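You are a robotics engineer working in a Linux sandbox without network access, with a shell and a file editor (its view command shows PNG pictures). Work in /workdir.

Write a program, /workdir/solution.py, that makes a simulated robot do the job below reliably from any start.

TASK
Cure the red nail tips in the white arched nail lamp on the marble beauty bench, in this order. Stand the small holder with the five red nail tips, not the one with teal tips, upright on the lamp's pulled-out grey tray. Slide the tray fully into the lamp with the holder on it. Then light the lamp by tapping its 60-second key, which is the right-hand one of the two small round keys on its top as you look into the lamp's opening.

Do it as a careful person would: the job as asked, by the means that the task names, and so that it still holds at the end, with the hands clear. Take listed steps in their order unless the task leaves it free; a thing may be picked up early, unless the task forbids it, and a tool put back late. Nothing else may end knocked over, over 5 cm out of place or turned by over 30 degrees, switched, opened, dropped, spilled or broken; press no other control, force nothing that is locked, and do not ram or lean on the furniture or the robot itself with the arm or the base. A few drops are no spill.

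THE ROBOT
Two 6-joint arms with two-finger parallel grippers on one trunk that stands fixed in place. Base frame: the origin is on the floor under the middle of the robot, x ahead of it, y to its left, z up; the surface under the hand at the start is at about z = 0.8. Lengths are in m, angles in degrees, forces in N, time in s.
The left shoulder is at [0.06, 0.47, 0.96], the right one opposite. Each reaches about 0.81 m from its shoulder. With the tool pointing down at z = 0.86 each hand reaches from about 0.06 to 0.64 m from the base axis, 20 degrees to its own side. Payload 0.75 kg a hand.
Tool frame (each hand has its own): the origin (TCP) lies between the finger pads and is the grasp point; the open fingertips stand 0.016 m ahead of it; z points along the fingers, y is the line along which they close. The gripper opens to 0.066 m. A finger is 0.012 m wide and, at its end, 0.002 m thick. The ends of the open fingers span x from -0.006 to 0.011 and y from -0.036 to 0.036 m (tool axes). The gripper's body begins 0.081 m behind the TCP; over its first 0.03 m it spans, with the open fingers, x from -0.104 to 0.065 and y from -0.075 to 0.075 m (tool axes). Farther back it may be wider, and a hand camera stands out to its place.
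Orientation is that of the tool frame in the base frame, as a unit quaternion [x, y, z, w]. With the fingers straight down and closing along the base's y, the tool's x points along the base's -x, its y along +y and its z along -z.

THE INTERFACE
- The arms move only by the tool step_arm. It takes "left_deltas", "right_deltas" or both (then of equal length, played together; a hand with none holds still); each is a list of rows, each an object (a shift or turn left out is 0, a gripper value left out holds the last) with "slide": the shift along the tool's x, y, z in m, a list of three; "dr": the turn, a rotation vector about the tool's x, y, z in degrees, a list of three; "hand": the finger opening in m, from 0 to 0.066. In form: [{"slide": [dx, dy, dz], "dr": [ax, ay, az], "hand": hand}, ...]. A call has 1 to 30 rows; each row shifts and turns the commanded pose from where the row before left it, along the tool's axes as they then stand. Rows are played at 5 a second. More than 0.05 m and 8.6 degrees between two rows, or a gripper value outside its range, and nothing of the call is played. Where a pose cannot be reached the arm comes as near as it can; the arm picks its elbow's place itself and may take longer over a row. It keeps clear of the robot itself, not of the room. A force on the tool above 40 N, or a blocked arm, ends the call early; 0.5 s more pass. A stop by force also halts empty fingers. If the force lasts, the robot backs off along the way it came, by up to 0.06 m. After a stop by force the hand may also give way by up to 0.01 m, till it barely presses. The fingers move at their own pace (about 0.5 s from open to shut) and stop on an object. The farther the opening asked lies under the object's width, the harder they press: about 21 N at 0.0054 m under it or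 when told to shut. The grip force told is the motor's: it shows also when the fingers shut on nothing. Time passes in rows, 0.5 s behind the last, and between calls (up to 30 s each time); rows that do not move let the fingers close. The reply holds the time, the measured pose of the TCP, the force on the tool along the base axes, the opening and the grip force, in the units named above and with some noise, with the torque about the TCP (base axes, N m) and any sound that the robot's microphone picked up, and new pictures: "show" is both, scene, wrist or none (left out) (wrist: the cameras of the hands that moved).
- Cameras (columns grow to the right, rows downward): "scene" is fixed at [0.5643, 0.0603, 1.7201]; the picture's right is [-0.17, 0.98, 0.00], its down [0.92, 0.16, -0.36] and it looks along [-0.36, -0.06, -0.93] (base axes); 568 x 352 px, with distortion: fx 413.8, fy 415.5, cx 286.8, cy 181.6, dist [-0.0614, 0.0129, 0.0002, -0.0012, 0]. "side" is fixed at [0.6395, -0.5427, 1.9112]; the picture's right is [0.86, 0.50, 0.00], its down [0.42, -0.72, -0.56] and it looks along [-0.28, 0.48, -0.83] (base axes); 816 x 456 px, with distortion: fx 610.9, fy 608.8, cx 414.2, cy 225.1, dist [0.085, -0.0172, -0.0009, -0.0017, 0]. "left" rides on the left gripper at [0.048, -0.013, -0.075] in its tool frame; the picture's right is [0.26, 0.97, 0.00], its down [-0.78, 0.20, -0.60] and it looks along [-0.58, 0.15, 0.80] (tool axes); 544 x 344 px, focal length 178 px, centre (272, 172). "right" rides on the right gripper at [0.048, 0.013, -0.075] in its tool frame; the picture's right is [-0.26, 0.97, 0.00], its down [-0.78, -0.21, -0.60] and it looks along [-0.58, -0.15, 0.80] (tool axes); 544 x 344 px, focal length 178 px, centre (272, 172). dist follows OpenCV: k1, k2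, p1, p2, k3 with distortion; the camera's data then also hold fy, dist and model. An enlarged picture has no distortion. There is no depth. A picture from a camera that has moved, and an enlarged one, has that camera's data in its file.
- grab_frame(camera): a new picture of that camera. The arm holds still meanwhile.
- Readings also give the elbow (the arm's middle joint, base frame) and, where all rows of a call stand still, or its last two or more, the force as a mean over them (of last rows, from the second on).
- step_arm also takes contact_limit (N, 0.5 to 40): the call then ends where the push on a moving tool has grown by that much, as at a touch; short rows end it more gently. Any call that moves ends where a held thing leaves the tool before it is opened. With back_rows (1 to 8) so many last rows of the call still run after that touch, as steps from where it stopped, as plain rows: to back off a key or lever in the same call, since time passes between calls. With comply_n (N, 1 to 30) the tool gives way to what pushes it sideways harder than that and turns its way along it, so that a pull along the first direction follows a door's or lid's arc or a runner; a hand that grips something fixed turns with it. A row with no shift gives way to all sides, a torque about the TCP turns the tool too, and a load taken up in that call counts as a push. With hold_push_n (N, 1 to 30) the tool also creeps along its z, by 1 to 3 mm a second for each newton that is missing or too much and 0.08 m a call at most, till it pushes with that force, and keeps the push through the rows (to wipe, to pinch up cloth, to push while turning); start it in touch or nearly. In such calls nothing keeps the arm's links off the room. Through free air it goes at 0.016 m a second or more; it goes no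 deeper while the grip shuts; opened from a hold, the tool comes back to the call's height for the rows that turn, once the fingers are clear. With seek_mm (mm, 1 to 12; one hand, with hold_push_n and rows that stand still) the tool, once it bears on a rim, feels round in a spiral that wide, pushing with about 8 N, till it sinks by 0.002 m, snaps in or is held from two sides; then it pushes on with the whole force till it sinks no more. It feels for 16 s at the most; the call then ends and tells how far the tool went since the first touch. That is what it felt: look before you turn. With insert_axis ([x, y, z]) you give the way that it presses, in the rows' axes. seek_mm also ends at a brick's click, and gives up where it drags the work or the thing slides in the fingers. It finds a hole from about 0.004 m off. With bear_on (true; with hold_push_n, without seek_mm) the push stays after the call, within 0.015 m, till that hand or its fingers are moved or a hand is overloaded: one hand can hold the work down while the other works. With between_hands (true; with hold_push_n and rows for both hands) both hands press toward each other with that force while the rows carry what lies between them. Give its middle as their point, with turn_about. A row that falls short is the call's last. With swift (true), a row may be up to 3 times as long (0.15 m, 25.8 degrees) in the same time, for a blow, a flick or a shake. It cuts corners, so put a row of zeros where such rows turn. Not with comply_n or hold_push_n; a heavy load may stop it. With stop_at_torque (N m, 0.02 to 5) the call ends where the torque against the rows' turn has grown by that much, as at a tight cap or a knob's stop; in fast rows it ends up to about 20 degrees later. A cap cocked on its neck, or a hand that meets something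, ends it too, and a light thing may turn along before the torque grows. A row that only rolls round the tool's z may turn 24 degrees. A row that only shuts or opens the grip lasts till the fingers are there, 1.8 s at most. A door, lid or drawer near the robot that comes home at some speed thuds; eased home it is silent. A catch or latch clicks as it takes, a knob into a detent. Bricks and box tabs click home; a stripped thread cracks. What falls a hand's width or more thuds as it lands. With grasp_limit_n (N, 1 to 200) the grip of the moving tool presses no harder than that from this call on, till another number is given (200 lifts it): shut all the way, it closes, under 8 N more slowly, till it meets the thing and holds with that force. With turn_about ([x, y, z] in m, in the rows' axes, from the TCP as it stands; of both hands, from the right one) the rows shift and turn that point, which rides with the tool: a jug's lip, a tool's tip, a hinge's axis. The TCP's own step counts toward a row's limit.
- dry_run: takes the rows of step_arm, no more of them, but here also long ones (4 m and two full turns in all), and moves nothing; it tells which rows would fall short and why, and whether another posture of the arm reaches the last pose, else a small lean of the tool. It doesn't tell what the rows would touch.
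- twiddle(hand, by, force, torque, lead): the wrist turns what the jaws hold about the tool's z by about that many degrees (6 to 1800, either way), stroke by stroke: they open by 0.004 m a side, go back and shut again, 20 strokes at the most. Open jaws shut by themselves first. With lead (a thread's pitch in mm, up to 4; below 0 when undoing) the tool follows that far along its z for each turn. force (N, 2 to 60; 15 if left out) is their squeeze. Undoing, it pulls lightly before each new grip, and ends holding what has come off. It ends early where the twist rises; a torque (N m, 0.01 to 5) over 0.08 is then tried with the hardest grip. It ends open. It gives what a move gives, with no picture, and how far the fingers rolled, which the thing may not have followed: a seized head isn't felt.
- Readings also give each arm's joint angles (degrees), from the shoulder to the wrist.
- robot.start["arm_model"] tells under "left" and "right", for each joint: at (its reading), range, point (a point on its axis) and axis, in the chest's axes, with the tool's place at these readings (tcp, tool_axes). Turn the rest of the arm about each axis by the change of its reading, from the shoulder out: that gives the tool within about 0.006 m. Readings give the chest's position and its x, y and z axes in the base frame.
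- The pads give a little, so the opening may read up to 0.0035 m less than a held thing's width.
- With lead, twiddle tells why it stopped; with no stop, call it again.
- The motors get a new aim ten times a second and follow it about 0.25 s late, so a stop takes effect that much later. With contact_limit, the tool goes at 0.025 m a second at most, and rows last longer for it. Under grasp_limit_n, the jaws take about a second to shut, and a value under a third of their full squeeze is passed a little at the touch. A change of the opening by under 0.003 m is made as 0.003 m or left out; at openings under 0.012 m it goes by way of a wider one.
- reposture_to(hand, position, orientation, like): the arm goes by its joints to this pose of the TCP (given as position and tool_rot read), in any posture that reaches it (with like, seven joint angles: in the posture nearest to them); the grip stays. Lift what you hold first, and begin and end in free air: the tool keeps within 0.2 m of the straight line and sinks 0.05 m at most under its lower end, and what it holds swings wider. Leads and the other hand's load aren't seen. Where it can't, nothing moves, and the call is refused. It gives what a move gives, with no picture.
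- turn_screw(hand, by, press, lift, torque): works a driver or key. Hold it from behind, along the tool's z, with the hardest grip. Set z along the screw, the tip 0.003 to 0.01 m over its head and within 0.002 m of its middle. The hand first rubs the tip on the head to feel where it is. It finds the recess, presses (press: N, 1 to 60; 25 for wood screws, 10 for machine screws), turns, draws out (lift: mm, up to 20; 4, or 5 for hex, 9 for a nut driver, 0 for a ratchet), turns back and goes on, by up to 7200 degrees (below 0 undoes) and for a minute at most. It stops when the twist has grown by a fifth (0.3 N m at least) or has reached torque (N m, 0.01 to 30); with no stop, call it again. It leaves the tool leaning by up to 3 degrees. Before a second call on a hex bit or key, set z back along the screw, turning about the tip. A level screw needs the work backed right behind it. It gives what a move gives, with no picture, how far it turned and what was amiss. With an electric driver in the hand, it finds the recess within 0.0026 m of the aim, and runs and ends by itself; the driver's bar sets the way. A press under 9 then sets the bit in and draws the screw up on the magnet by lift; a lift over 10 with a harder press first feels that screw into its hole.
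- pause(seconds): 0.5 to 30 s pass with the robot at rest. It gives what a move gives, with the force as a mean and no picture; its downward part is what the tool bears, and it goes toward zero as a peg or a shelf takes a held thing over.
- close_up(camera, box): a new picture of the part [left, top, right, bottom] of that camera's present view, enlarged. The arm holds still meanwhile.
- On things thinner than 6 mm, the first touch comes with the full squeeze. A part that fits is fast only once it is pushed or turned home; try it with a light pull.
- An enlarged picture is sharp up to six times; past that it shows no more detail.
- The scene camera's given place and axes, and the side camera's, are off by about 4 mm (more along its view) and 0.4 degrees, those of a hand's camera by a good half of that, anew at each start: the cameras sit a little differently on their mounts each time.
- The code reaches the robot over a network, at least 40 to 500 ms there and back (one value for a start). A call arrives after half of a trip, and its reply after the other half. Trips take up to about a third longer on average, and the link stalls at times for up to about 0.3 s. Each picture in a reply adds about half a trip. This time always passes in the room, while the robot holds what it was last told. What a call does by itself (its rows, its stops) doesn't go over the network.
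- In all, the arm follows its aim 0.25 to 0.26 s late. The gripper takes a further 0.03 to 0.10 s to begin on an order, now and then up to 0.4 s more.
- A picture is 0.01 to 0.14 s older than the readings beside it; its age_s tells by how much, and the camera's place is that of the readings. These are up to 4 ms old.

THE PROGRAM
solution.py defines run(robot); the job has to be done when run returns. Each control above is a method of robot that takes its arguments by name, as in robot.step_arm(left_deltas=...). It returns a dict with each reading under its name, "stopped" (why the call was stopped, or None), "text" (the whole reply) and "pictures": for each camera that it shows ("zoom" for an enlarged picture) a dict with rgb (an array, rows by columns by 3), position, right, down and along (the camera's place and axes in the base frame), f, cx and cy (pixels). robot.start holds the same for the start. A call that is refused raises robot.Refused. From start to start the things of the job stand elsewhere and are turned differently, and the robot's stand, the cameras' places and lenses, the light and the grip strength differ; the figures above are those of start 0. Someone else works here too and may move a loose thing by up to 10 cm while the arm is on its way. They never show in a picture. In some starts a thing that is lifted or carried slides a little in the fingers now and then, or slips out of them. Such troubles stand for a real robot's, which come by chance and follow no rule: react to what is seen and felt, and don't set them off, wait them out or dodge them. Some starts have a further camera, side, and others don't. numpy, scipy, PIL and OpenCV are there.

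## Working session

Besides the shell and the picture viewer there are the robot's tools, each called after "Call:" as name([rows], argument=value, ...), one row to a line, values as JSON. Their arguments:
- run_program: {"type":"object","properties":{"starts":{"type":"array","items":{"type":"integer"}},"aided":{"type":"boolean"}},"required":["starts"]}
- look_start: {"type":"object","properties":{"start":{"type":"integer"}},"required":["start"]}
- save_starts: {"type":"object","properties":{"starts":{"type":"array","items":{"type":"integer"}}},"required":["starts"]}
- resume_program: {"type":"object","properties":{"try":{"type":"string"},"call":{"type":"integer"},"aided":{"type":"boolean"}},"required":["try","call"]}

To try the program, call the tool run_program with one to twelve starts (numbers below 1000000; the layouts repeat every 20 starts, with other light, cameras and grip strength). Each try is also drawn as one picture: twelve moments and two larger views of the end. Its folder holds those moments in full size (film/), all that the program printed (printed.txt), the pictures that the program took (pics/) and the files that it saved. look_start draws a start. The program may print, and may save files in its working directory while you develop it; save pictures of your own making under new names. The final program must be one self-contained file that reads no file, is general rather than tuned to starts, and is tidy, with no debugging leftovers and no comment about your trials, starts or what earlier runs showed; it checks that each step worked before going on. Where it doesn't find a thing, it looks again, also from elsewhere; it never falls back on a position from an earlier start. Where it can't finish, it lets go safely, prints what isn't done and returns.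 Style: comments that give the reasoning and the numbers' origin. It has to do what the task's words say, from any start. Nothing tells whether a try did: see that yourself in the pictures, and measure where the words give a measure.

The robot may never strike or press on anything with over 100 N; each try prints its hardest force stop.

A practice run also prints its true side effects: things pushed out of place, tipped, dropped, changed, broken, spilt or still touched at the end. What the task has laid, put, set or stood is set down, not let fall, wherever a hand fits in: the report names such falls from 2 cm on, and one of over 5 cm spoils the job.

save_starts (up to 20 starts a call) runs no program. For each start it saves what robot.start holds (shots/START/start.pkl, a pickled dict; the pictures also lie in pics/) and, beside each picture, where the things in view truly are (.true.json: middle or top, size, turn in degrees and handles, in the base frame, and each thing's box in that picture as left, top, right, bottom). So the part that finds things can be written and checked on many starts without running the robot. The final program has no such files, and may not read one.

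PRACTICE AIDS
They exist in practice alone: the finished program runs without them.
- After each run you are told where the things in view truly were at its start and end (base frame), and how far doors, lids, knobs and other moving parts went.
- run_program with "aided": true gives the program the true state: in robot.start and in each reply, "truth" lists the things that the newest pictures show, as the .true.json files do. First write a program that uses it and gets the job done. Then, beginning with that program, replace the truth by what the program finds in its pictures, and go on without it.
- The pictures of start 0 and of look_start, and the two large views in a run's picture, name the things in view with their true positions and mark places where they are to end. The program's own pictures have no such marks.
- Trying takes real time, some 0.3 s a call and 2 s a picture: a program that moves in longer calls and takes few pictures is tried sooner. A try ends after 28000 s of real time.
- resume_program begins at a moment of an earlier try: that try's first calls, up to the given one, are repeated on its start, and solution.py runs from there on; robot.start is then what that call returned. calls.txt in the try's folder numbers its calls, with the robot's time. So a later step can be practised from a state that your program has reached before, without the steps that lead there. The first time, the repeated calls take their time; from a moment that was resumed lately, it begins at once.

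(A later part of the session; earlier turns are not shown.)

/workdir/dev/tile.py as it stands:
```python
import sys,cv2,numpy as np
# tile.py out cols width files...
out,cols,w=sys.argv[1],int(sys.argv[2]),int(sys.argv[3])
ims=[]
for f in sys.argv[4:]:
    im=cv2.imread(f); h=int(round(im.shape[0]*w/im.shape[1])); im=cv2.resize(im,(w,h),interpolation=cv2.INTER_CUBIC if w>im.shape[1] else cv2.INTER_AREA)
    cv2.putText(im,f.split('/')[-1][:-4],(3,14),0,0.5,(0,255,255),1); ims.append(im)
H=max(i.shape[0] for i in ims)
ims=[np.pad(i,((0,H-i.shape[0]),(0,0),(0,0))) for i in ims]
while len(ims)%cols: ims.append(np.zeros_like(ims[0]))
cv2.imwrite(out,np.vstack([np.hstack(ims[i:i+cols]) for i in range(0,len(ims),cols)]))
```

Call:
run_program(starts=[1,2,4,6])

```text
start 1: the program ran to its end; ended at 494 s after 349 calls; force stops 0; side effects: nail lamp was pushed out of place; picture: runs/011_start1/film.png
truly, at the start (base frame, m): nail tip stand middle [0.313, -0.025, 0.812], turned 96.0 degrees; nail lamp tray inside top [0.425, -0.06, 0.809], turned -90.0 degrees; nail lamp tray middle [0.424, -0.06, 0.808], slid to 0.115 (shut 0.0, open 0.115); nail lamp sixty second button middle [0.53, -0.078, 0.901], slid to -0.0 (shut 0.0, open 0.003); nail tip stand middle [0.235, -0.12, 0.812], turned -90.0 degrees; wax warmer power switch middle [0.455, -0.3, 0.855], turned to -7.0 degrees (shut -7.0, open 7.0); wax pot middle [0.34, -0.34, 0.851], turned -90.0 degrees; nail lamp thirty second button middle [0.53, -0.042, 0.901], slid to -0.0 (shut 0.0, open 0.003); ultraviolet steriliser start button middle [0.458, 0.16, 0.846], slid to -0.0 (shut 0.0, open 0.003); hair slide middle [0.29, 0.24, 0.806], turned -90.0 degrees; face brush middle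 [0.36, 0.24, 0.807], turned -90.0 degrees; wax warmer heat dial middle [0.43, -0.37, 0.824], turned to 0.0 degrees (shut 0.0, open 90.0); nail lamp middle [0.567, -0.06, 0.851], turned -90.0 degrees; wax warmer middle [0.535, -0.34, 0.842], turned -90.0 degrees; ultraviolet steriliser lid middle [0.539, 0.24, 0.866], turned to -0.0 degrees (shut 0.0, open 100.0); ultraviolet steriliser middle [0.521, 0.24, 0.829], turned -90.0 degrees
truly, at the end (base frame, m): nail tip stand middle [0.643, -0.047, 0.821], turned 125.0 degrees; nail lamp tray inside top [0.651, -0.047, 0.809], turned -69.0 degrees; nail lamp tray middle [0.65, -0.047, 0.808], slid to 0.001 (shut 0.0, open 0.115); nail lamp sixty second button middle [0.649, -0.067, 0.901], slid to -0.0 (shut 0.0, open 0.003); cosmetics fridge power switch middle [0.415, 0.49, 1.097], turned to 7.0 degrees (shut -7.0, open 7.0); wax pot middle [0.34, -0.34, 0.851], turned -90.0 degrees; hair slide middle [0.29, 0.24, 0.806], turned -90.0 degrees; cosmetics fridge door middle [0.405, 0.559, 0.94], turned to 0.0 degrees (shut 0.0, open 110.0); face brush middle [0.36, 0.24, 0.807], turned -90.0 degrees; wax warmer power switch middle [0.455, -0.3, 0.855], turned to -7.0 degrees (shut -7.0, open 7.0); wax warmer heat dial middle [0.43, -0.37, 0.824], turned to 0.0 degrees (shut 0.0, open 90.0); gel eye mask middle [0.3, 0.54, 0.806], turned -90.0 degrees; nail tip stand middle [0.235, -0.12, 0.812], turned -90.0 degrees; heated roller middle [0.33, -0.61, 0.833], turned -90.0 degrees; ultraviolet steriliser start button middle [0.458, 0.16, 0.846], slid to -0.0 (shut 0.0, open 0.003); wax warmer middle [0.535, -0.34, 0.842], turned -90.0 degrees
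truly, parts that move: nail lamp tray slides from 0 (shut) to 115 (open) mm: 115 at the start, 1 to 115 on the way, 1 at the end; nail lamp sixty second button slides from 0 (shut) to 3 (open) mm: -0 at the start, -0 to -0 on the way, -0 at the end; wax warmer power switch turns from -7 (shut) to 7 (open) degrees: -7 at the start, -7 to -7 on the way, -7 at the end; nail lamp thirty second button slides from 0 (shut) to 3 (open) mm: -0 at the start, -0 to -0 on the way, -0 at the end; ultraviolet steriliser start button slides from 0 (shut) to 3 (open) mm: -0 at the start, -0 to -0 on the way, -0 at the end; wax warmer heat dial turns from 0 (shut) to 90 (open) degrees: 0 at the start, 0 to 0 on the way, 0 at the end; ultraviolet steriliser lid turns from 0 (shut) to 100 (open) degrees: -0 at the start, -0 to -0 on the way, -0 at the end; cosmetics fridge power switch turns from -7 (shut) to 7 (open) degrees: 7 at the start, 7 to 7 on the way, 7 at the end
Looking again: the lamp gives way.
Not done: the lamp is not lit.

start 2: the program ran to its end; ended at 350 s after 285 calls; force stops 0; side effects: nail lamp was pushed out of place; picture: runs/011_start2/film.png
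truly, at the start (base frame, m): nail tip stand middle [0.397, 0.092, 0.812], turned -5.0 degrees; nail lamp tray inside top [0.425, -0.01, 0.809], turned -90.0 degrees; nail lamp tray middle [0.424, -0.01, 0.808], slid to 0.115 (shut 0.0, open 0.115); nail lamp sixty second button middle [0.53, -0.028, 0.901], slid to -0.0 (shut 0.0, open 0.003); nail tip stand middle [0.29, 0.061, 0.812], turned -90.0 degrees; ultraviolet steriliser start button middle [0.458, 0.21, 0.846], slid to -0.0 (shut 0.0, open 0.003); wax pot middle [0.34, -0.29, 0.851], turned -90.0 degrees; wax warmer power switch middle [0.455, -0.25, 0.855], turned to -7.0 degrees (shut -7.0, open 7.0); hair slide middle [0.29, 0.29, 0.806], turned -90.0 degrees; nail lamp thirty second button middle [0.53, 0.008, 0.901], slid to -0.0 (shut 0.0, open 0.003); face brush middle [0.36, 0.29, 0.807], turned -90.0 degrees; wax warmer heat dial middle [0.429, -0.32, 0.824], turned to 0.0 degrees (shut 0.0, open 90.0); nail lamp middle [0.567, -0.01, 0.851], turned -90.0 degrees; ultraviolet steriliser lid middle [0.539, 0.29, 0.866], turned to -0.0 degrees (shut 0.0, open 100.0); ultraviolet steriliser middle [0.521, 0.29, 0.829], turned -90.0 degrees; wax warmer middle [0.535, -0.29, 0.842], turned -90.0 degrees
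truly, at the end (base frame, m): nail tip stand middle [0.661, 0.024, 0.821], turned -44.0 degrees; nail lamp tray inside top [0.67, 0.024, 0.809], turned -57.0 degrees; nail lamp tray middle [0.669, 0.024, 0.808], slid to 0.0 (shut 0.0, open 0.115); nail lamp sixty second button middle [0.671, 0.004, 0.901], slid to -0.0 (shut 0.0, open 0.003); cosmetics fridge power switch middle [0.415, 0.54, 1.097], turned to 7.0 degrees (shut -7.0, open 7.0); wax pot middle [0.34, -0.29, 0.851], turned -90.0 degrees; hair slide middle [0.29, 0.29, 0.806], turned -90.0 degrees; face brush middle [0.36, 0.29, 0.807], turned -90.0 degrees; wax warmer heat dial middle [0.429, -0.32, 0.824], turned to 0.0 degrees (shut 0.0, open 90.0); heated roller middle [0.33, -0.56, 0.833], turned -90.0 degrees; wax warmer power switch middle [0.455, -0.25, 0.855], turned to -7.0 degrees (shut -7.0, open 7.0); cosmetics fridge door middle [0.405, 0.609, 0.94], turned to 0.0 degrees (shut 0.0, open 110.0); ultraviolet steriliser start button middle [0.458, 0.21, 0.846], slid to -0.0 (shut 0.0, open 0.003); gel eye mask middle [0.3, 0.59, 0.806], turned -90.0 degrees; ultraviolet steriliser middle [0.521, 0.29, 0.829], turned -90.0 degrees; ultraviolet steriliser lid middle [0.539, 0.29, 0.866], turned to -0.0 degrees (shut 0.0, open 100.0)
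truly, parts that move: nail lamp tray slides from 0 (shut) to 115 (open) mm: 115 at the start, 0 to 115 on the way, 0 at the end; nail lamp sixty second button slides from 0 (shut) to 3 (open) mm: -0 at the start, -0 to -0 on the way, -0 at the end; ultraviolet steriliser start button slides from 0 (shut) to 3 (open) mm: -0 at the start, -0 to -0 on the way, -0 at the end; wax warmer power switch turns from -7 (shut) to 7 (open) degrees: -7 at the start, -7 to -7 on the way, -7 at the end; nail lamp thirty second button slides from 0 (shut) to 3 (open) mm: -0 at the start, -0 to -0 on the way, -0 at the end; wax warmer heat dial turns from 0 (shut) to 90 (open) degrees: 0 at the start, 0 to 0 on the way, 0 at the end; ultraviolet steriliser lid turns from 0 (shut) to 100 (open) degrees: -0 at the start, -0 to -0 on the way, -0 at the end; cosmetics fridge power switch turns from -7 (shut) to 7 (open) degrees: 7 at the start, 7 to 7 on the way, 7 at the end
Looking again: the lamp gives way.
Looking again: the lamp gives way.
Looking again: the lamp gives way.
Looking again: the lamp gives way.
Looking again: the lamp gives way.
Looking again: the lamp gives way.
Looking again: the lamp gives way.
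Looking again: the left arm cannot reach.
Not done: the lamp is not lit.

start 4: the program ran to its end; ended at 371 s after 247 calls; force stops 0; side effects: nail lamp was pushed out of place; picture: runs/011_start4/film.png
truly, at the start (base frame, m): nail tip stand middle [0.267, 0.142, 0.812], turned 109.0 degrees; nail lamp tray inside top [0.425, -0.01, 0.809], turned -90.0 degrees; nail lamp tray middle [0.424, -0.01, 0.808], slid to 0.115 (shut 0.0, open 0.115); nail lamp sixty second button middle [0.53, -0.028, 0.901], slid to -0.0 (shut 0.0, open 0.003); ultraviolet steriliser start button middle [0.458, 0.21, 0.846], slid to -0.0 (shut 0.0, open 0.003); hair slide middle [0.29, 0.29, 0.806], turned -90.0 degrees; face brush middle [0.36, 0.29, 0.807], turned -90.0 degrees; nail tip stand middle [0.29, 0.021, 0.812], turned -90.0 degrees; nail lamp thirty second button middle [0.53, 0.008, 0.901], slid to -0.0 (shut 0.0, open 0.003); ultraviolet steriliser lid middle [0.539, 0.29, 0.866], turned to -0.0 degrees (shut 0.0, open 100.0); ultraviolet steriliser middle [0.521, 0.29, 0.829], turned -90.0 degrees; wax pot middle [0.34, -0.29, 0.851], turned -90.0 degrees; wax warmer power switch middle [0.455, -0.25, 0.855], turned to -7.0 degrees (shut -7.0, open 7.0); nail lamp middle [0.567, -0.01, 0.851], turned -90.0 degrees; wax warmer heat dial middle [0.429, -0.32, 0.824], turned to 0.0 degrees (shut 0.0, open 90.0); cosmetics fridge power switch middle [0.415, 0.54, 1.097], turned to 7.0 degrees (shut -7.0, open 7.0)
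truly, at the end (base frame, m): nail tip stand middle [0.642, 0.016, 0.821], turned 130.0 degrees; nail lamp tray middle [0.656, 0.017, 0.808], slid to 0.0009 (shut 0.0, open 0.115); nail lamp sixty second button middle [0.656, -0.003, 0.901], slid to -0.0 (shut 0.0, open 0.003); cosmetics fridge power switch middle [0.415, 0.54, 1.097], turned to 7.0 degrees (shut -7.0, open 7.0); wax pot middle [0.34, -0.29, 0.851], turned -90.0 degrees; hair slide middle [0.29, 0.29, 0.806], turned -90.0 degrees; face brush middle [0.36, 0.29, 0.807], turned -90.0 degrees; wax warmer heat dial middle [0.429, -0.32, 0.824], turned to 0.0 degrees (shut 0.0, open 90.0); heated roller middle [0.33, -0.56, 0.833], turned -90.0 degrees; cosmetics fridge door middle [0.405, 0.609, 0.94], turned to 0.0 degrees (shut 0.0, open 110.0); wax warmer power switch middle [0.455, -0.25, 0.855], turned to -7.0 degrees (shut -7.0, open 7.0); ultraviolet steriliser start button middle [0.458, 0.21, 0.846], slid to -0.0 (shut 0.0, open 0.003); gel eye mask middle [0.3, 0.59, 0.806], turned -90.0 degrees; ultraviolet steriliser middle [0.521, 0.29, 0.829], turned -90.0 degrees; ultraviolet steriliser lid middle [0.539, 0.29, 0.866], turned to -0.0 degrees (shut 0.0, open 100.0); wax warmer middle [0.535, -0.29, 0.842], turned -90.0 degrees
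truly, parts that move: nail lamp tray slides from 0 (shut) to 115 (open) mm: 115 at the start, 0.9 to 115 on the way, 0.9 at the end; nail lamp sixty second button slides from 0 (shut) to 3 (open) mm: -0 at the start, -0 to -0 on the way, -0 at the end; ultraviolet steriliser start button slides from 0 (shut) to 3 (open) mm: -0 at the start, -0 to -0 on the way, -0 at the end; nail lamp thirty second button slides from 0 (shut) to 3 (open) mm: -0 at the start, -0 to -0 on the way, -0 at the end; ultraviolet steriliser lid turns from 0 (shut) to 100 (open) degrees: -0 at the start, -0 to -0 on the way, -0 at the end; wax warmer power switch turns from -7 (shut) to 7 (open) degrees: -7 at the start, -7 to -7 on the way, -7 at the end; wax warmer heat dial turns from 0 (shut) to 90 (open) degrees: 0 at the start, 0 to 0 on the way, 0 at the end; cosmetics fridge power switch turns from -7 (shut) to 7 (open) degrees: 7 at the start, 7 to 7 on the way, 7 at the end
Looking again: the lamp gives way.
Looking again: the lamp gives way.
Looking again: the lamp gives way.
Looking again: the lamp gives way.
Looking again: the lamp gives way.
Looking again: the lamp gives way.
Looking again: the left arm cannot reach.
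Looking again: the left arm cannot reach.
Not done: the lamp is not lit.

start 6: the program ran to its end; ended at 140 s after 119 calls; force stops 0; side effects: none; picture: runs/011_start6/film.png
truly, at the start (base frame, m): nail tip stand middle [0.265, 0.182, 0.812], turned -50.0 degrees; nail lamp tray inside top [0.425, -0.01, 0.809], turned -90.0 degrees; nail lamp tray middle [0.424, -0.01, 0.808], slid to 0.115 (shut 0.0, open 0.115); nail lamp sixty second button middle [0.53, -0.028, 0.901], slid to -0.0 (shut 0.0, open 0.003); ultraviolet steriliser start button middle [0.458, 0.21, 0.846], slid to -0.0 (shut 0.0, open 0.003); nail tip stand middle [0.29, 0.032, 0.812], turned -90.0 degrees; hair slide middle [0.29, 0.29, 0.806], turned -90.0 degrees; face brush middle [0.36, 0.29, 0.807], turned -90.0 degrees; nail lamp thirty second button middle [0.53, 0.008, 0.901], slid to -0.0 (shut 0.0, open 0.003); ultraviolet steriliser lid middle [0.539, 0.29, 0.866], turned to -0.0 degrees (shut 0.0, open 100.0); ultraviolet steriliser middle [0.521, 0.29, 0.829], turned -90.0 degrees; wax pot middle [0.34, -0.29, 0.851], turned -90.0 degrees; wax warmer power switch middle [0.455, -0.25, 0.855], turned to -7.0 degrees (shut -7.0, open 7.0); nail lamp middle [0.567, -0.01, 0.851], turned -90.0 degrees; cosmetics fridge power switch middle [0.415, 0.54, 1.097], turned to 7.0 degrees (shut -7.0, open 7.0); wax warmer middle [0.535, -0.29, 0.842], turned -90.0 degrees
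truly, at the end (base frame, m): nail tip stand middle [0.532, -0.011, 0.821], turned -75.0 degrees; nail lamp tray inside top [0.541, -0.01, 0.809], turned -90.0 degrees; nail lamp tray middle [0.54, -0.01, 0.808], slid to 0.0 (shut 0.0, open 0.115); nail lamp sixty second button middle [0.531, -0.028, 0.901], slid to -0.0 (shut 0.0, open 0.003); wax pot middle [0.34, -0.29, 0.851], turned -90.0 degrees; cosmetics fridge power switch middle [0.415, 0.54, 1.097], turned to 7.0 degrees (shut -7.0, open 7.0); hair slide middle [0.29, 0.29, 0.806], turned -90.0 degrees; face brush middle [0.36, 0.29, 0.807], turned -90.0 degrees; wax warmer heat dial middle [0.43, -0.32, 0.824], turned to 0.0 degrees (shut 0.0, open 90.0); wax warmer power switch middle [0.455, -0.25, 0.855], turned to -7.0 degrees (shut -7.0, open 7.0); heated roller middle [0.33, -0.56, 0.833], turned -90.0 degrees; cosmetics fridge door middle [0.405, 0.609, 0.94], turned to 0.0 degrees (shut 0.0, open 110.0); gel eye mask middle [0.3, 0.59, 0.806], turned -90.0 degrees; ultraviolet steriliser start button middle [0.458, 0.21, 0.846], slid to -0.0 (shut 0.0, open 0.003); ultraviolet steriliser middle [0.521, 0.29, 0.829], turned -90.0 degrees; wax warmer middle [0.535, -0.29, 0.842], turned -90.0 degrees
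truly, parts that move: nail lamp tray slides from 0 (shut) to 115 (open) mm: 115 at the start, -0 to 115 on the way, 0 at the end; nail lamp sixty second button slides from 0 (shut) to 3 (open) mm: -0 at the start, -0 to 2 on the way, -0 at the end; ultraviolet steriliser start button slides from 0 (shut) to 3 (open) mm: -0 at the start, -0 to -0 on the way, -0 at the end; nail lamp thirty second button slides from 0 (shut) to 3 (open) mm: -0 at the start, -0 to -0 on the way, -0 at the end; ultraviolet steriliser lid turns from 0 (shut) to 100 (open) degrees: -0 at the start, -0 to -0 on the way, -0 at the end; wax warmer power switch turns from -7 (shut) to 7 (open) degrees: -7 at the start, -7 to -7 on the way, -7 at the end; cosmetics fridge power switch turns from -7 (shut) to 7 (open) degrees: 7 at the start, 7 to 7 on the way, 7 at the end; cosmetics fridge door turns from 0 (shut) to 110 (open) degrees: 0 at the start, 0 to 0 on the way, 0 at the end
SOUND 111 heard: click
```

```bash
cd /workdir && for s in 1 2 4 6; do echo == $s; grep -E "^(SURVEY|PUSH|PLAN|Look|LOAD|CLOSE|LIGHT|  count)" runs/011_start$s/debug.txt | cut -c1-170; done; sed -n '/PUSHPLAN/,/Looking/p' runs/011_start2/debug.txt | head -40 | cut -c1-170
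```

```text
== 1
SURVEY t 2.1 3.9 slide -1.5 lamp [529.  -57.9 800. ] -0.2 red [310.9 -21.8 800. ] 95.0 teal [ 232.4 -117.   800. ] -90.3
PLAN 1.81 left tilt 28 [ 4.2 -0.  20.2] 0.05 goal 105
LOAD_TRAY t 55.9 3.9 slide -1.5 lamp [529.  -57.9 800. ] -0.2 red [307.6 -19.8 800.8] 95.3 teal [ 232.4 -117.   800. ] -90.3
SURVEY t 60.3 3.9 slide -1.5 lamp [529.1 -57.9 800. ] -0.1 red [416.7 -55.4 809. ] 104.3 teal [ 232.4 -117.   800. ] -90.3
PUSHPLAN right (-0.024, np.float64(28.0), 32)
Looking again: the lamp gives way.
SURVEY t 60.3 114.0 slide 35.9 lamp [555. -58. 800.] 2.9 red [479.3 -59.2 809. ] 107.2 teal [ 232.4 -117.   800. ] -90.3
PUSHPLAN right (0.036, np.float64(29.247307888203853), 32)
CLOSE_TRAY t 60.3 157.4 slide 115.0 lamp [554.3 -58.3 800.3] 2.8 red [479.3 -59.2 809. ] 107.2 teal [ 232.4 -117.   800. ] -90.3
SURVEY t 60.3 163.7 slide 102.6 lamp [567.5 -57.6 800. ] 5.0 teal [ 232.4 -117.1  800. ] -90.2
PUSHPLAN right (-0.024, np.float64(30.165620598486413), 32)
CLOSE_TRAY t 60.3 201.7 slide 115.0 lamp [566.  -58.4 800.6] 4.9 teal [ 232.4 -117.1  800. ] -90.2
SURVEY t 60.3 208.0 slide 103.2 lamp [581.8 -63.4 800. ] 8.6 teal [ 232.4 -117.   800. ] -90.3
PUSHPLAN right (0.036, np.float64(30.25142433108295), 32)
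CLOSE_TRAY t 60.3 248.7 slide 115.0 lamp [579.6 -59.4 800.5] 8.4 teal [ 232.4 -117.   800. ] -90.3
SURVEY t 60.3 255.2 slide 103.4 lamp [593.6 -58.3 800. ] 5.2 teal [ 232.4 -117.   800. ] -90.3
PUSHPLAN right (-0.024, np.float64(30.27907117578024), 32)
CLOSE_TRAY t 60.3 295.8 slide 115.0 lamp [591.4 -54.6 800.5] 5.0 teal [ 232.4 -117.   800. ] -90.3
SURVEY t 60.3 302.4 slide 103.7 lamp [609.1 -58.2 800. ] 10.3 teal [ 232.4 -117.1  800. ] -90.3
PUSHPLAN right (-0.024, np.float64(30.32389555390632), 32)
CLOSE_TRAY t 60.3 341.9 slide 115.0 lamp [606.8 -54.5 800.5] 10.1 teal [ 232.4 -117.1  800. ] -90.3
SURVEY t 60.3 348.4 slide 104.1 lamp [621.5 -56.9 800. ] 14.4 teal [ 232.4 -117.1  800. ] -90.2
PUSHPLAN right (-0.024, np.float64(30.382305080636744), 32)
CLOSE_TRAY t 60.3 390.4 slide 115.0 lamp [619.  -53.2 800.6] 14.2 teal [ 232.4 -117.1  800. ] -90.2
SURVEY t 60.3 396.8 slide 104.4 lamp [633.4 -55.1 800. ] 17.9 teal [ 232.4 -117.   800. ] -90.3
PUSHPLAN right (-0.024, np.float64(30.429705825085232), 32)
CLOSE_TRAY t 60.3 441.1 slide 115.0 lamp [630.8 -51.5 800.5] 17.7 teal [ 232.4 -117.   800. ] -90.3
SURVEY t 60.3 447.5 slide 110.1 lamp [640.5 -53.8 800. ] 19.9 teal [ 232.4 -117.   800. ] -90.3
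PUSHPLAN right (-0.024, np.float64(31.273953821562067), 32)
CLOSE_TRAY t 60.3 487.4 slide 114.6 lamp [637.7 -50.4 800.4] 19.7 teal [ 232.4 -117.   800. ] -90.3
== 2
SURVEY t 1.8 3.5 slide -1.7 lamp [531.3  -7.4 800. ] 0.2 red [396.6  95.3 800. ] -4.3 teal [289.   63.5 800. ] -90.0
PLAN 2.52 left tilt 28 [-4.2  0.  20.2] 0.044 goal -75
LOAD_TRAY t 52.1 3.5 slide -1.7 lamp [531.3  -7.4 800. ] 0.2 red [393.7  93.1 799.5] -4.5 teal [289.   63.5 800. ] -90.0
SURVEY t 56.1 3.5 slide -1.7 lamp [531.3  -7.4 800. ] 0.2 red [418.5  -7.1 809. ] -74.4 teal [289.   63.5 800. ] -90.0
PUSHPLAN right (-0.024, np.float64(28.0), 32)
Looking again: the lamp gives way.
SURVEY t 56.1 97.4 slide -0.9 lamp [558.6  -7.7 800. ] 3.3 red [445.7 -12.9 809. ] -71.4 teal [289.   63.5 800. ] -90.0
PUSHPLAN right (-0.024, np.float64(28.0), 32)
Looking again: the lamp gives way.
SURVEY t 56.1 127.7 slide -0.4 lamp [583.9  -6.2 800. ] 7.1 red [471.7 -18.6 809. ] -67.9 teal [289.   63.5 800. ] -90.0
PUSHPLAN right (-0.024, np.float64(28.0), 32)
Looking again: the lamp gives way.
SURVEY t 56.1 157.8 slide 0.5 lamp [608.3  -2.  800. ] 11.6 red [497.7 -22.5 809. ] -63.7 teal [289.   63.5 800. ] -90.0
PUSHPLAN right (-0.036, np.float64(15.076093569557749), 32)
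Looking again: the lamp gives way.
SURVEY t 56.1 191.8 slide 1.2 lamp [631.    4.9 800. ] 17.6 red [523.2 -26.4 809. ] -58.0 teal [289.   63.5 800. ] -90.0
PUSHPLAN right (-0.05, np.float64(15.182009511075142), 32)
Looking again: the lamp gives way.
SURVEY t 56.1 222.7 slide 2.6 lamp [649.5  12.8 800. ] 25.5 red [548.  -31.1 809. ] -50.6 teal [289.   63.5 800. ] -90.0
PUSHPLAN right (-0.024, np.float64(15.604861248683939), 42)
Looking again: the lamp gives way.
SURVEY t 56.1 257.1 slide 22.9 lamp [656.4  16.4 800. ] 27.7 red [574.5 -21.8 809. ] -48.6 teal [289.   63.5 800. ] -90.0
PUSHPLAN right (-0.05, np.float64(20.386953262605424), 42)
Looking again: the lamp gives way.
SURVEY t 56.1 291.5 slide 31.5 lamp [666.7  23.5 800. ] 33.9 red [596.5 -17.6 809. ] -42.8 teal [289.   63.5 800. ] -90.0
PUSHPLAN right (-0.024, np.float64(31.83972160091821), 42)
CLOSE_TRAY t 56.1 337.2 slide 115.0 lamp [665.3  23.  799.3] 33.8 red [596.5 -17.6 809. ] -42.8 teal [289.   63.5 800. ] -90.0
SURVEY t 56.1 343.0 slide 114.5 lamp [663.7  22.3 800. ] 32.8 red [661.   20.2 809. ] -44.4 teal [289.   63.5 800. ] -90.0
Looking again: the left arm cannot reach.
== 4
SURVEY t 1.8 3.8 slide 1.0 lamp [526.9  -5.3 800. ] 0.4 red [264.7 145.2 800. ] 109.2 teal [288.1  25.  800. ] -89.8
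PLAN 2.37 left tilt 20 [ 2. -0. 20.] 0.05 goal 105
LOAD_TRAY t 59.4 3.8 slide 1.0 lamp [526.9  -5.3 800. ] 0.4 red [263.9 144.8 799.4] 109.5 teal [288.1  25.  800. ] -89.8
SURVEY t 63.6 3.8 slide 1.0 lamp [526.9  -5.3 800. ] 0.4 red [409.4  -2.5 809. ] 105.1 teal [288.1  24.9 800. ] -89.8
PUSHPLAN right (-0.036, np.float64(28.034894231383), 32)
Looking again: the lamp gives way.
SURVEY t 63.6 111.4 slide 2.3 lamp [548.1  -5.3 800. ] 4.3 red [431.8  -9.6 809. ] 108.8 teal [288.2  25.1 800. ] -89.7
PUSHPLAN right (-0.024, np.float64(28.078916330529342), 32)
Looking again: the lamp gives way.
SURVEY t 63.6 147.6 slide 3.0 lamp [569.5  -4.1 800. ] 7.5 red [454.  -14.9 809. ] 111.9 teal [288.2  25.1 800. ] -89.7
PUSHPLAN right (-0.024, np.float64(28.103844654167645), 32)
Looking again: the lamp gives way.
SURVEY t 63.6 183.8 slide 4.2 lamp [593.2  -0.4 800. ] 11.1 red [479.6 -18.  809. ] 115.5 teal [288.2  25.  800. ] -89.8
PUSHPLAN right (-0.024, np.float64(28.147347512167205), 32)
Looking again: the lamp gives way.
SURVEY t 63.6 220.0 slide 5.2 lamp [613.9   5.6 800. ] 15.1 red [502.3 -19.3 809. ] 119.4 teal [288.1  24.9 800. ] -89.8
PUSHPLAN right (-0.036, np.float64(15.773321073541691), 32)
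Looking again: the lamp gives way.
SURVEY t 63.6 256.9 slide 6.7 lamp [635.7  13.9 800. ] 21.4 red [528.7 -22.2 809. ] 125.5 teal [288.1  25.  800. ] -89.8
PUSHPLAN right (-0.05, np.float64(15.993091321292587), 32)
Looking again: the lamp gives way.
SURVEY t 63.6 294.2 slide 14.3 lamp [648.   19.5 800. ] 27.0 red [551.6 -22.9 809. ] 131.0 teal [288.2  25.1 800. ] -89.7
PUSHPLAN right (-0.024, np.float64(18.361256126417622), 42)
CLOSE_TRAY t 63.6 342.2 slide 115.0 lamp [648.4  20.9 800.2] 27.3 red [551.6 -22.9 809. ] 131.0 teal [288.2  25.1 800. ] -89.7
SURVEY t 63.6 349.4 slide 114.4 lamp [644.3  18.3 800. ] 26.4 teal [288.2  25.1 800. ] -89.7
Looking again: the left arm cannot reach.
SURVEY t 63.6 349.4 slide 114.3 lamp [644.4  18.3 800. ] 26.4 teal [288.2  25.1 800. ] -89.7
Looking again: the left arm cannot reach.
== 6
SURVEY t 1.7 3.6 slide 0.6 lamp [527.6 -17.4 800. ] -0.2 red [264.9 174.9 800. ] -50.4 teal [288.9  25.8 800. ] -90.4
PLAN 2.72 left tilt 20 [-2.  0. 20.] 0.05 goal -75
LOAD_TRAY t 47.6 3.6 slide 0.6 lamp [527.6 -17.4 800. ] -0.2 red [265.8 177.8 800.8] -50.5 teal [288.9  25.8 800. ] -90.4
SURVEY t 51.5 3.6 slide 0.7 lamp [527.5 -17.3 800. ] -0.3 red [414.5 -18.1 809. ] -75.2 teal [288.9  25.8 800. ] -90.4
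PUSHPLAN right (-0.024, np.float64(28.024324046689813), 32)
CLOSE_TRAY t 51.5 104.6 slide 115.0 lamp [527.3 -17.  800.5] -0.3 red [414.5 -18.1 809. ] -75.2 teal [288.9  25.8 800. ] -90.4
SURVEY t 51.5 109.8 slide 114.8 lamp [528.3 -17.4 800. ] -0.2 teal [288.9  25.8 800. ] -90.4
  countdown True 626 [-0.1 -0.3  0.4  0.4 -0.3 -0.4]
LIGHT_LAMP t 51.5 134.6 slide 114.8 lamp [529.9 -18.9 800. ] -0.4 teal [288.9  25.8 800. ] -90.4
PUSHPLAN right (-0.024, np.float64(28.0), 32)
    mv c51 r t67.1 to [301.3  -8.4 950. ] miss [-1.4  2.7 -1.9] F [-10.1, -21.2, -7.0] el 62 wr 82 gap 0.0659 
    mv c53 r t69.7 to [341.5 -58.3 920. ] miss [-1.3  0.4 -2.2] F [11.4, 18.8, 0.4] el 86 wr 59 gap 0.0659 
    mv c55 r t72.6 to [401.6 -78.  920. ] miss [-0.8  0.8  0.2] F [-14.9, -13.9, -3.7] el 78 wr 65 gap 0.0659 
  fit#28 c56 pink seen 0.99 match 0.95 [ 0.2  0.2  0.1 -1.   0.7 -2.6] [ 1.   0.7 -0.8] [-0.  0.  0.]
  fit#29 c56 pink seen 0.95 match 0.93 [ 0.1  0.1  0.2 -0.6  0.7 -2.8] [1.7 1.2 1. ] [ 0.   0.2 -0.1]
  fit#30 c56 pink seen 0.34 match 0.98 [-0.  -0.1  0.1 -0.5  1.3 -3.3] [ 1.3  5.4 -0.3] [ 0.1  0.3 -0.1]
    mv c57 r t77.7 to [319.6  -8.3 925. ] miss [-0.3 -0.7 -0.8] F [-8.8, -21.2, -3.9] el 70 wr 71 gap 0.0659 
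  fit#31 c59 pink seen 1.00 match 0.95 [-1.   0.4  0.3] [-0.  -0.  -0.1]
    mv c61 r t82.8 to [345.6 -31.5 849.4] miss [ 0.5  0.2 -1.9] F [1.2, 3.8, 6.1] el 93 wr 44 gap 0.0 
    mv c62 r t83.6 to [345.6 -31.5 839.4] miss [1.5 0.7 0.6] F [0.9, 3.5, 5.8] el 93 wr 43 gap 0.0 
    mv c63 r t85.5 to [345.6 -31.5 813.4] miss [-1.6 -1.4 -0. ] F [1.6, 5.2, 5.9] el 94 wr 39 gap 0.0 
    mv c64 r t86.6 to [345.6 -31.5 809.4] miss [ 0.5 -1.1  0.1] F [1.6, 3.1, 5.7] el 94 wr 39 gap 0.0 
  fit#32 c66 red seen 1.00 match 0.62 [0.4 0.6 3.8] [-0.2 -0.7 -2.4]
  fit#33 c66 red seen 1.00 match 1.00 [-0.5 -3.2  7.8] [ 0.9  1.1 -2.4]
    mv c67 r t89.9 to [363.6 -31.5 809.3] miss [ 3.7 -2.4 -0. ] F [-10.3, -16.7, 2.3] el 92 wr 39 gap 0.0 
    mv c68 r t91.6 to [377.9 -31.4 809.3] miss [-1.4  1.5  0.6] F [-11.0, -14.1, 4.3] el 91 wr 39 gap 0.0 
  fit#34 c70 pink seen 1.00 match 1.00 [2.7 0.8 4.2] [ 0.3 -1.5 -2.6]
Looking again: the lamp gives way.
PUSHPLAN right (-0.024, np.float64(28.0), 32)
    mv c80 r t107.6 to [348. -20. 925.] miss [ 2.5  0.1 -0.9] F [-9.3, -19.8, -3.0] el 71 wr 69 gap 0.0 
  fit#41 c82 pink seen 1.00 match 0.98 [-1.3  0.2  0.3] [-0.  -0.  -0.1]
    mv c84 r t113.0 to [374.9 -41.8 849.5] miss [ 1.1 -0.4  1.6] F [2.2, 4.0, 7.3] el 93 wr 40 gap 0.0 
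    mv c85 r t113.8 to [374.9 -41.8 839.5] miss [ 1.  -0.7 -1.1] F [1.4, 4.2, 6.6] el 93 wr 39 gap 0.0 
    mv c86 r t115.7 to [374.9 -41.8 813.5] miss [-1.3 -0.2 -0.3] F [2.2, 4.1, 5.7] el 94 wr 36 gap 0.0 
    mv c87 r t116.9 to [374.9 -41.8 809.5] miss [ 0.3 -0.1  1.4] F [0.9, 2.0, 4.8] el 94 wr 36 gap 0.0 
  fit#42 c89 red seen 1.00 match 1.00 [ 0.5 -0.8  7.6] [-0.6  0.6  0.5]
  fit#43 c89 red seen 1.00 match 0.62 [-0.5 -2.4  3.5] [ 0.2 -0.3  0.6]
    mv c90 r t120.2 to [392.9 -40.8 809.4] miss [ 3.9 -2.7 -0.5] F [-12.8, -15.6, 3.5] el 92 wr 35 gap 0.0 
    mv c91 r t121.8 to [407.2 -40.  809.4] miss [0.8 0.2 1.5] F [-12.1, -15.0, 2.5] el 90 wr 35 gap 0.0 
  fit#44 c93 pink seen 1.00 match 1.00 [1.4 0.6 3.8] [ 0.4 -1.3  1.1]
Looking again: the lamp gives way.
PUSHPLAN right (-0.024, np.float64(28.0), 32)
    mv c103 r t137.8 to [375.1 -32.2 925. ] miss [ 0.   2.  -1.6] F [-11.3, -19.3, -4.0] el 71 wr 68 gap 0.0 
  fit#51 c105 pink seen 1.00 match 0.95 [-1.6  0.4  0.3] [-0.   0.  -0.1]
    mv c107 r t143.2 to [403.1 -52.2 849.5] miss [-2.   0.5  0.9] F [1.8, 4.5, 6.5] el 92 wr 38 gap 0.0 
    mv c108 r t144.1 to [403.1 -52.2 839.5] miss [-0.6 -0.1  0.1] F [2.1, 4.2, 6.4] el 92 wr 37 gap 0.0 
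    mv c109 r t145.9 to [403.1 -52.2 813.5] miss [1.3 0.4 0.8] F [2.9, 3.8, 6.5] el 94 wr 33 gap 0.0 
    mv c110 r t146.8 to [403.1 -52.2 809.5] miss [-0.5 -1.2 -1.6] F [-8.6, -11.9, 3.8] el 94 wr 32 gap 0.0 
  fit#52 c112 red seen 1.00 match 1.00 [ 0.5 -0.6  7.6] [-0.3 -0.1 -1.8]
```

View /workdir/runs/011_start2/film.png

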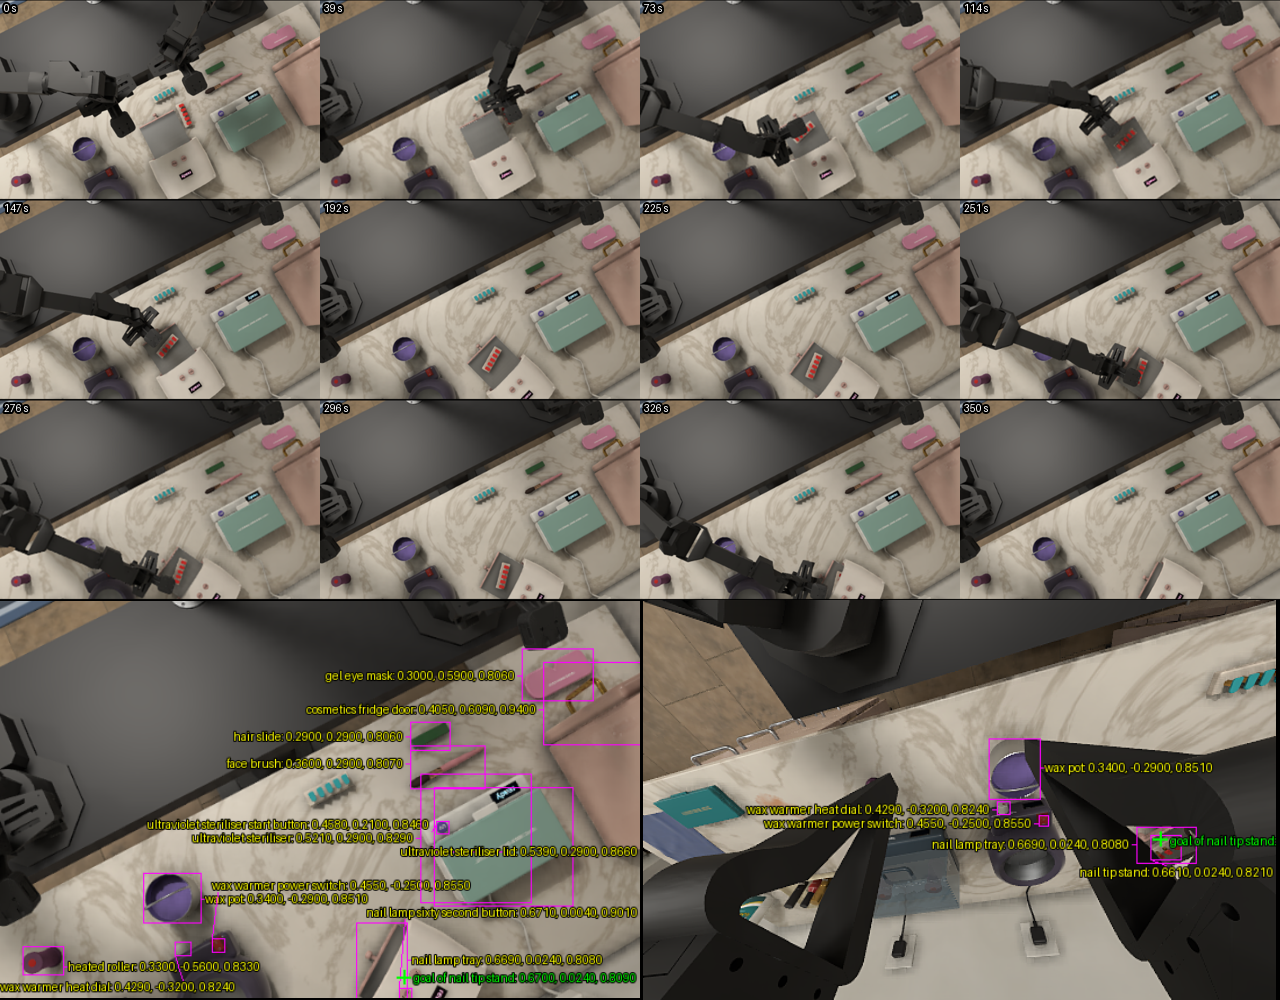

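```bash
cd /workdir && echo 6; sed -n '/PUSHPLAN/,/CLOSE_TRAY/p' runs/011_start6/debug.txt | grep "mv " | sed -n '8,20p' | cut -c1-130; for s in 2 4; do echo $s; awk '/PUSHPLAN/{n=""} {n=n"\n"$0} /CLOSE_TRAY/{print n; exit}' runs/011_start$s/debug.txt | grep "mv " | sed -n '5,20p'| cut -c1-130; done; echo 1;  awk '/PUSHPLAN/{n=""} {n=n"\n"$0} /CLOSE_TRAY/{print n}' runs/011_start1/debug.txt | grep -E "mv .*80[0-9]\.[0-9]\] miss|CLOSE" | cut -c1-130
```

```text
6
    mv c65 r t79.4 to [344.7 -40.  809.7] miss [-1.5  1.5  1.1] F [2.2, 5.0, 5.0] el 96 wr 38 gap 0.0 
    mv c73 r t84.9 to [362.8 -40.1 809.6] miss [ 3.2 -6.1 -2.3] F [-10.1, -14.3, 3.1] el 93 wr 39 gap 0.0 
    mv c74 r t86.5 to [377.6 -40.2 809.6] miss [1.  3.3 2.2] F [-9.7, -12.2, 4.0] el 92 wr 38 gap 0.0 
    mv c77 r t89.3 to [394.6 -40.3 809.6] miss [-0.5 -1.2 -1.8] F [-6.5, -7.5, 4.3] el 89 wr 38 gap 0.0 
    mv c78 r t90.9 to [413.1 -40.4 809.5] miss [-0.4  1.4 -1.3] F [-12.8, -13.8, 4.2] el 87 wr 38 gap 0.0 
    mv c81 r t93.8 to [431.6 -40.5 809.5] miss [ 0.4 -0.2  0.9] F [-12.2, -14.1, 2.9] el 85 wr 37 gap 0.0 
    mv c82 r t95.5 to [449.1 -40.6 809.4] miss [ 1.2 -0.6  0.1] F [-13.4, -15.9, 2.4] el 81 wr 38 gap 0.0 
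    mv c83 r t96.7 to [459.2 -40.7 809.4] miss [ 0.3 -0.3  0.8] F [-13.9, -13.8, 4.1] el 80 wr 38 gap 0.0 
    mv c84 r t99.3 to [468.7 -40.7 809.3] miss [0.8 1.2 1.1] F [-15.6, -15.6, 2.6] el 79 wr 38 gap 0.0 
    mv c85 r t100.5 to [452.6 -45.9 863.8] miss [-1.5  0.5 -0.5] F [10.5, 12.6, -5.5] el 80 wr 43 gap 0.0 
    mv c87 r t104.6 to [427.3 -16.5 870.5] miss [-0.5  0.3  2.2] F [-11.3, -18.2, 0.0] el 72 wr 53 gap 0.0658 
2
    mv c245 r t312.2 to [552.8 -81.1 808.3] miss [1. 0. 2.] F [-10.4, -6.7, 4.8] el 74 wr 30 gap 0.0 
    mv c246 r t313.1 to [552.8 -81.1 808.3] miss [ 0.4 -0.5  1.4] F [-18.2, -11.6, 2.4] el 74 wr 30 gap 0.0 
    mv c251 r t317.0 to [567.8 -71.1 808.1] miss [1.3 0.4 2.5] F [-23.7, -16.5, 3.6] el 69 wr 31 gap 0.0 
    mv c252 r t318.7 to [581.8 -61.7 808. ] miss [-1.1  1.1 -0.4] F [-22.8, -15.3, 5.4] el 66 wr 30 gap 0.0 
    mv c260 r t324.5 to [597.1 -51.5 807.8] miss [-0.3  1.3 -0.5] F [-25.6, -18.2, 4.2] el 61 wr 30 gap 0.0 
    mv c261 r t326.2 to [611.7 -41.7 807.7] miss [ 0.9 -0.7  0.7] F [-24.5, -15.8, 4.0] el 54 wr 31 gap 0.0 
    mv c267 r t330.3 to [622.5 -34.5 807.6] miss [ 0.4 -2.   0.7] F [-30.2, -19.6, 3.7] el 50 wr 31 gap 0.0 
    mv c268 r t332.8 to [630.5 -29.2 807.5] miss [ 0.8  0.3 -0.4] F [-31.4, -19.2, 3.2] el 46 wr 33 gap 0.0 
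    mv c269 r t334.1 to [616.6 -44.7 860.2] miss [-0.  -0.7 -2.5] F [24.3, 18.3, -5.0] el 56 wr 33 gap 0.0 
    mv c271 r t337.2 to [566.8 -45.4 869.4] miss [-0.8 -0.3  2.9] F [-3.0, -2.2, -9.6] el 55 wr 47 gap 0.0659 
4
    mv c204 r t317.8 to [509.  -77.9 810.2] miss [0.  0.6 1.3] F [3.6, 3.5, 5.1] el 69 wr 48 gap 0.0 
    mv c207 r t321.7 to [525.1 -69.6 809.9] miss [ 2.4 -2.6 -1. ] F [-15.6, -11.6, 3.8] el 68 wr 45 gap 0.0 
    mv c208 r t323.6 to [540.4 -61.7 809.6] miss [ 0.8 -0.2 -0.1] F [-18.2, -12.3, 4.1] el 67 wr 41 gap 0.0 
    mv c211 r t327.6 to [556.1 -53.7 809.3] miss [-0.2  0.8 -0.4] F [-19.3, -14.7, 3.7] el 66 wr 36 gap 0.0 
    mv c212 r t329.4 to [572.  -45.4 809. ] miss [0.2 0.  0.9] F [-20.4, -14.3, 4.0] el 63 wr 34 gap 0.0 
    mv c215 r t333.3 to [588.1 -37.2 808.7] miss [-0.5 -0.4  0.4] F [-21.8, -14.3, 5.2] el 61 wr 29 gap 0.0 
    mv c216 r t334.7 to [599.4 -31.4 808.5] miss [-0.8 -0.  -0.5] F [-15.2, -10.5, 5.0] el 59 wr 27 gap 0.0 
    mv c217 r t337.4 to [607.9 -27.  808.4] miss [0.1 0.6 0.3] F [-23.0, -16.2, 3.4] el 57 wr 26 gap 0.0 
    mv c218 r t338.9 to [593.  -41.1 860.4] miss [-1.9  3.4  5.5] F [19.7, 14.8, -6.1] el 64 wr 28 gap 0.0 
    mv c220 r t342.2 to [559.5 -24.9 870.3] miss [-1.4  1.1  0.1] F [-19.6, -19.5, -1.3] el 51 wr 50 gap 0.066 
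1
    mv c92 r t136.1 to [405.5 -29.6 809.5] miss [-0.7  0.3  0.3] F [-8.0, -10.8, 3.0] el 87 wr 38 gap 0.0 
    mv c95 r t139.8 to [423.5 -28.7 809.4] miss [ 0.  -9.3 -9. ] F [-13.0, -14.3, 4.4] el 83 wr 38 gap 0.0 
    mv c96 r t141.9 to [442.  -27.8 809.3] miss [ 0.7 -1.7 -5.2] F [-12.8, -9.5, 9.1] el 82 wr 37 gap 0.0 
    mv c99 r t145.8 to [459.3 -26.9 809.3] miss [ 0.6 -2.3 -4.2] F [-14.7, -11.2, 10.2] el 78 wr 38 gap 0.0 
    mv c100 r t147.7 to [476.8 -26.1 809.2] miss [ 0.7 -2.8 -4.5] F [-14.0, -8.6, 13.5] el 75 wr 38 gap 0.0 
    mv c101 r t149.2 to [484.7 -25.7 809.2] miss [ 0.2 -3.1 -5.2] F [-14.5, -6.9, 15.4] el 73 wr 39 gap 0.0 
    mv c102 r t152.4 to [494.2 -25.2 809.2] miss [-2.9 -3.3 -9. ] F [-14.6, -7.4, 18.1] el 71 wr 39 gap 0.0 
CLOSE_TRAY t 60.3 157.4 slide 115.0 lamp [554.3 -58.3 800.3] 2.8 red [479.3 -59.2 809. ] 107.2 teal [ 232.4 -117.   800. ] -90.3
    mv c129 r t190.5 to [487.9 -89.2 809.6] miss [-0.4  0.4 -0.6] F [0.9, -0.3, 6.1] el 87 wr 31 gap 0.0 
    mv c132 r t193.9 to [500.4 -88.1 809.5] miss [ 0.4 -5.6 -3.3] F [-15.3, -12.3, 3.2] el 85 wr 31 gap 0.0 
    mv c133 r t197.2 to [509.8 -87.3 809.4] miss [ 0.6 -0.3  1.5] F [-14.7, -10.7, 3.6] el 84 wr 30 gap 0.0 
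CLOSE_TRAY t 60.3 201.7 slide 115.0 lamp [566.  -58.4 800.6] 4.9 teal [ 232.4 -117.1  800. ] -90.2
    mv c165 r t238.3 to [495.4 -35.6 809.6] miss [-2.7 -1.2 -1.6] F [-12.7, -13.7, 3.8] el 73 wr 37 gap 0.0 
    mv c166 r t239.7 to [507.1 -33.8 809.5] miss [ 4.7 -2.7  0.9] F [-14.8, -12.4, 4.4] el 72 wr 37 gap 0.0 
    mv c167 r t241.1 to [507.1 -33.8 809.5] miss [ 0.  -0.8  0.1] F [-5.3, -2.8, 4.2] el 71 wr 36 gap 0.0 
    mv c168 r t244.0 to [516.5 -32.4 809.4] miss [ 0.8 -1.   1. ] F [-19.0, -16.1, 2.9] el 69 wr 36 gap 0.0 
CLOSE_TRAY t 60.3 248.7 slide 115.0 lamp [579.6 -59.4 800.5] 8.4 teal [ 232.4 -117.   800. ] -90.3
    mv c200 r t286.1 to [514.2 -85.4 809.5] miss [-1.   0.4 -0.2] F [3.2, 2.3, 6.2] el 81 wr 33 gap 0.0 
    mv c201 r t287.6 to [525.8 -84.4 809.4] miss [ 4.1 -2.3  2.9] F [-17.3, -12.8, 3.3] el 79 wr 33 gap 0.0 
    mv c202 r t291.2 to [535.3 -83.5 809.3] miss [-1.9 -1.8 -1.2] F [-9.3, -5.7, 3.8] el 76 wr 33 gap 0.0 
CLOSE_TRAY t 60.3 295.8 slide 115.0 lamp [591.4 -54.6 800.5] 5.0 teal [ 232.4 -117.   800. ] -90.3
    mv c234 r t333.1 to [532.9 -92.  809.5] miss [ 0.4 -1.2 -0.8] F [3.4, 1.4, 5.3] el 78 wr 32 gap 0.0 
    mv c235 r t334.6 to [544.1 -90.1 809.4] miss [ 0.1 -1.3  0.4] F [-18.7, -11.9, 2.9] el 76 wr 32 gap 0.0 
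    mv c236 r t337.5 to [553.5 -88.4 809.3] miss [ 0.3 -0.3 -0.8] F [-18.5, -12.8, 3.6] el 74 wr 32 gap 0.0 
CLOSE_TRAY t 60.3 341.9 slide 115.0 lamp [606.8 -54.5 800.5] 10.1 teal [ 232.4 -117.1  800. ] -90.3
    mv c267 r t378.7 to [548.3 -95.9 809.6] miss [-3.3 -1.5 -0.5] F [-14.1, -9.4, 4.1] el 75 wr 32 gap 0.0 
    mv c268 r t379.8 to [548.3 -95.9 809.6] miss [-3.3 -1.1  0.3] F [17.8, 13.9, -5.8] el 75 wr 32 gap 0.0 
    mv c269 r t380.9 to [548.3 -95.9 809.6] miss [ 0.6  1.6 -0. ] F [15.5, 12.2, -7.4] el 76 wr 32 gap 0.0 
    mv c270 r t382.3 to [559.  -93.2 809.6] miss [ 4.1 -1.6  1.7] F [-17.3, -11.5, 3.7] el 74 wr 32 gap 0.0 
    mv c271 r t385.9 to [568.2 -90.8 809.5] miss [0.3 0.4 0.6] F [-19.6, -13.2, 3.0] el 71 wr 32 gap 0.0 
CLOSE_TRAY t 60.3 390.4 slide 115.0 lamp [619.  -53.2 800.6] 14.2 teal [ 232.4 -117.1  800. ] -90.2
    mv c303 r t428.0 to [563.2 -98.3 809.5] miss [0.9 0.7 2.2] F [3.5, 4.2, 4.3] el 73 wr 33 gap 0.0 
    mv c304 r t429.1 to [563.2 -98.3 809.5] miss [-1.1 -0.3 -2.4] F [-17.3, -11.3, 2.3] el 72 wr 34 gap 0.0 
    mv c305 r t430.1 to [563.2 -98.3 809.5] miss [-3.2 -1.1 -3.4] F [1.9, 2.2, 6.2] el 72 wr 33 gap 0.0 
    mv c306 r t431.4 to [563.2 -98.3 809.5] miss [0.5 1.3 3.2] F [4.3, 3.8, 3.7] el 73 wr 32 gap 0.0 
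    mv c307 r t432.9 to [573.4 -95.  809.4] miss [ 3.5 -0.7 -0.8] F [-21.2, -13.0, 2.6] el 70 wr 34 gap 0.0 
    mv c308 r t436.4 to [582.4 -92.1 809.4] miss [ 0.6 -1.4  1.4] F [-20.5, -13.0, 2.8] el 67 wr 34 gap 0.0 
CLOSE_TRAY t 60.3 441.1 slide 115.0 lamp [630.8 -51.5 800.5] 17.7 teal [ 232.4 -117.   800. ] -90.3
    mv c340 r t478.6 to [577.2 -97.6 809.3] miss [ 0.3 -0.   1.1] F [-5.0, -3.7, 3.6] el 69 wr 33 gap 0.0 
    mv c341 r t479.8 to [581.9 -95.9 809.3] miss [0.1 1.  0.3] F [-18.3, -12.0, 2.2] el 67 wr 35 gap 0.0 
    mv c342 r t482.6 to [590.8 -92.7 809.3] miss [1.8 0.7 3.5] F [-22.3, -14.4, 2.1] el 65 wr 35 gap 0.0 
CLOSE_TRAY t 60.3 487.4 slide 114.6 lamp [637.7 -50.4 800.4] 19.7 teal [ 232.4 -117.   800. ] -90.3
```

```bash
cd /workdir && ls runs/011_start6/pics | tail -40 | grep png | tr '\n' ' '; grep -n "fit#.*red" runs/011_start6/debug.txt | tail -3; ls runs/011_start6/fit* | tail -12 | xargs python3 dev/tile.py dev/a.png 3 520
```

```text
083_zoom.png 087_scene.png 088_zoom.png 091_scene.png 092_zoom.png 102_right.png 103_zoom.png 107_scene.png 108_zoom.png 109_zoom.png 110_scene.png 111_zoom.png 112_scene.png 113_zoom.png 114_zoom.png 115_side.png 120_right.png 133_right.png 134_zoom.png 136_zoom.png 95:  fit#51 c98 red seen 1.00 match 0.16 [ 3.5 -2.5 -0.7] [ 0.9 -1.4 -6.1]
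96:  fit#52 c99 red seen 1.00 match 0.21 [-0.6 -3.7 -0.2] [-0.1  1.1  4.9]
97:  fit#53 c99 red seen 1.00 match 0.17 [ 0.6 -0.3 -0.6] [ 0.  -1.   2.3]
```

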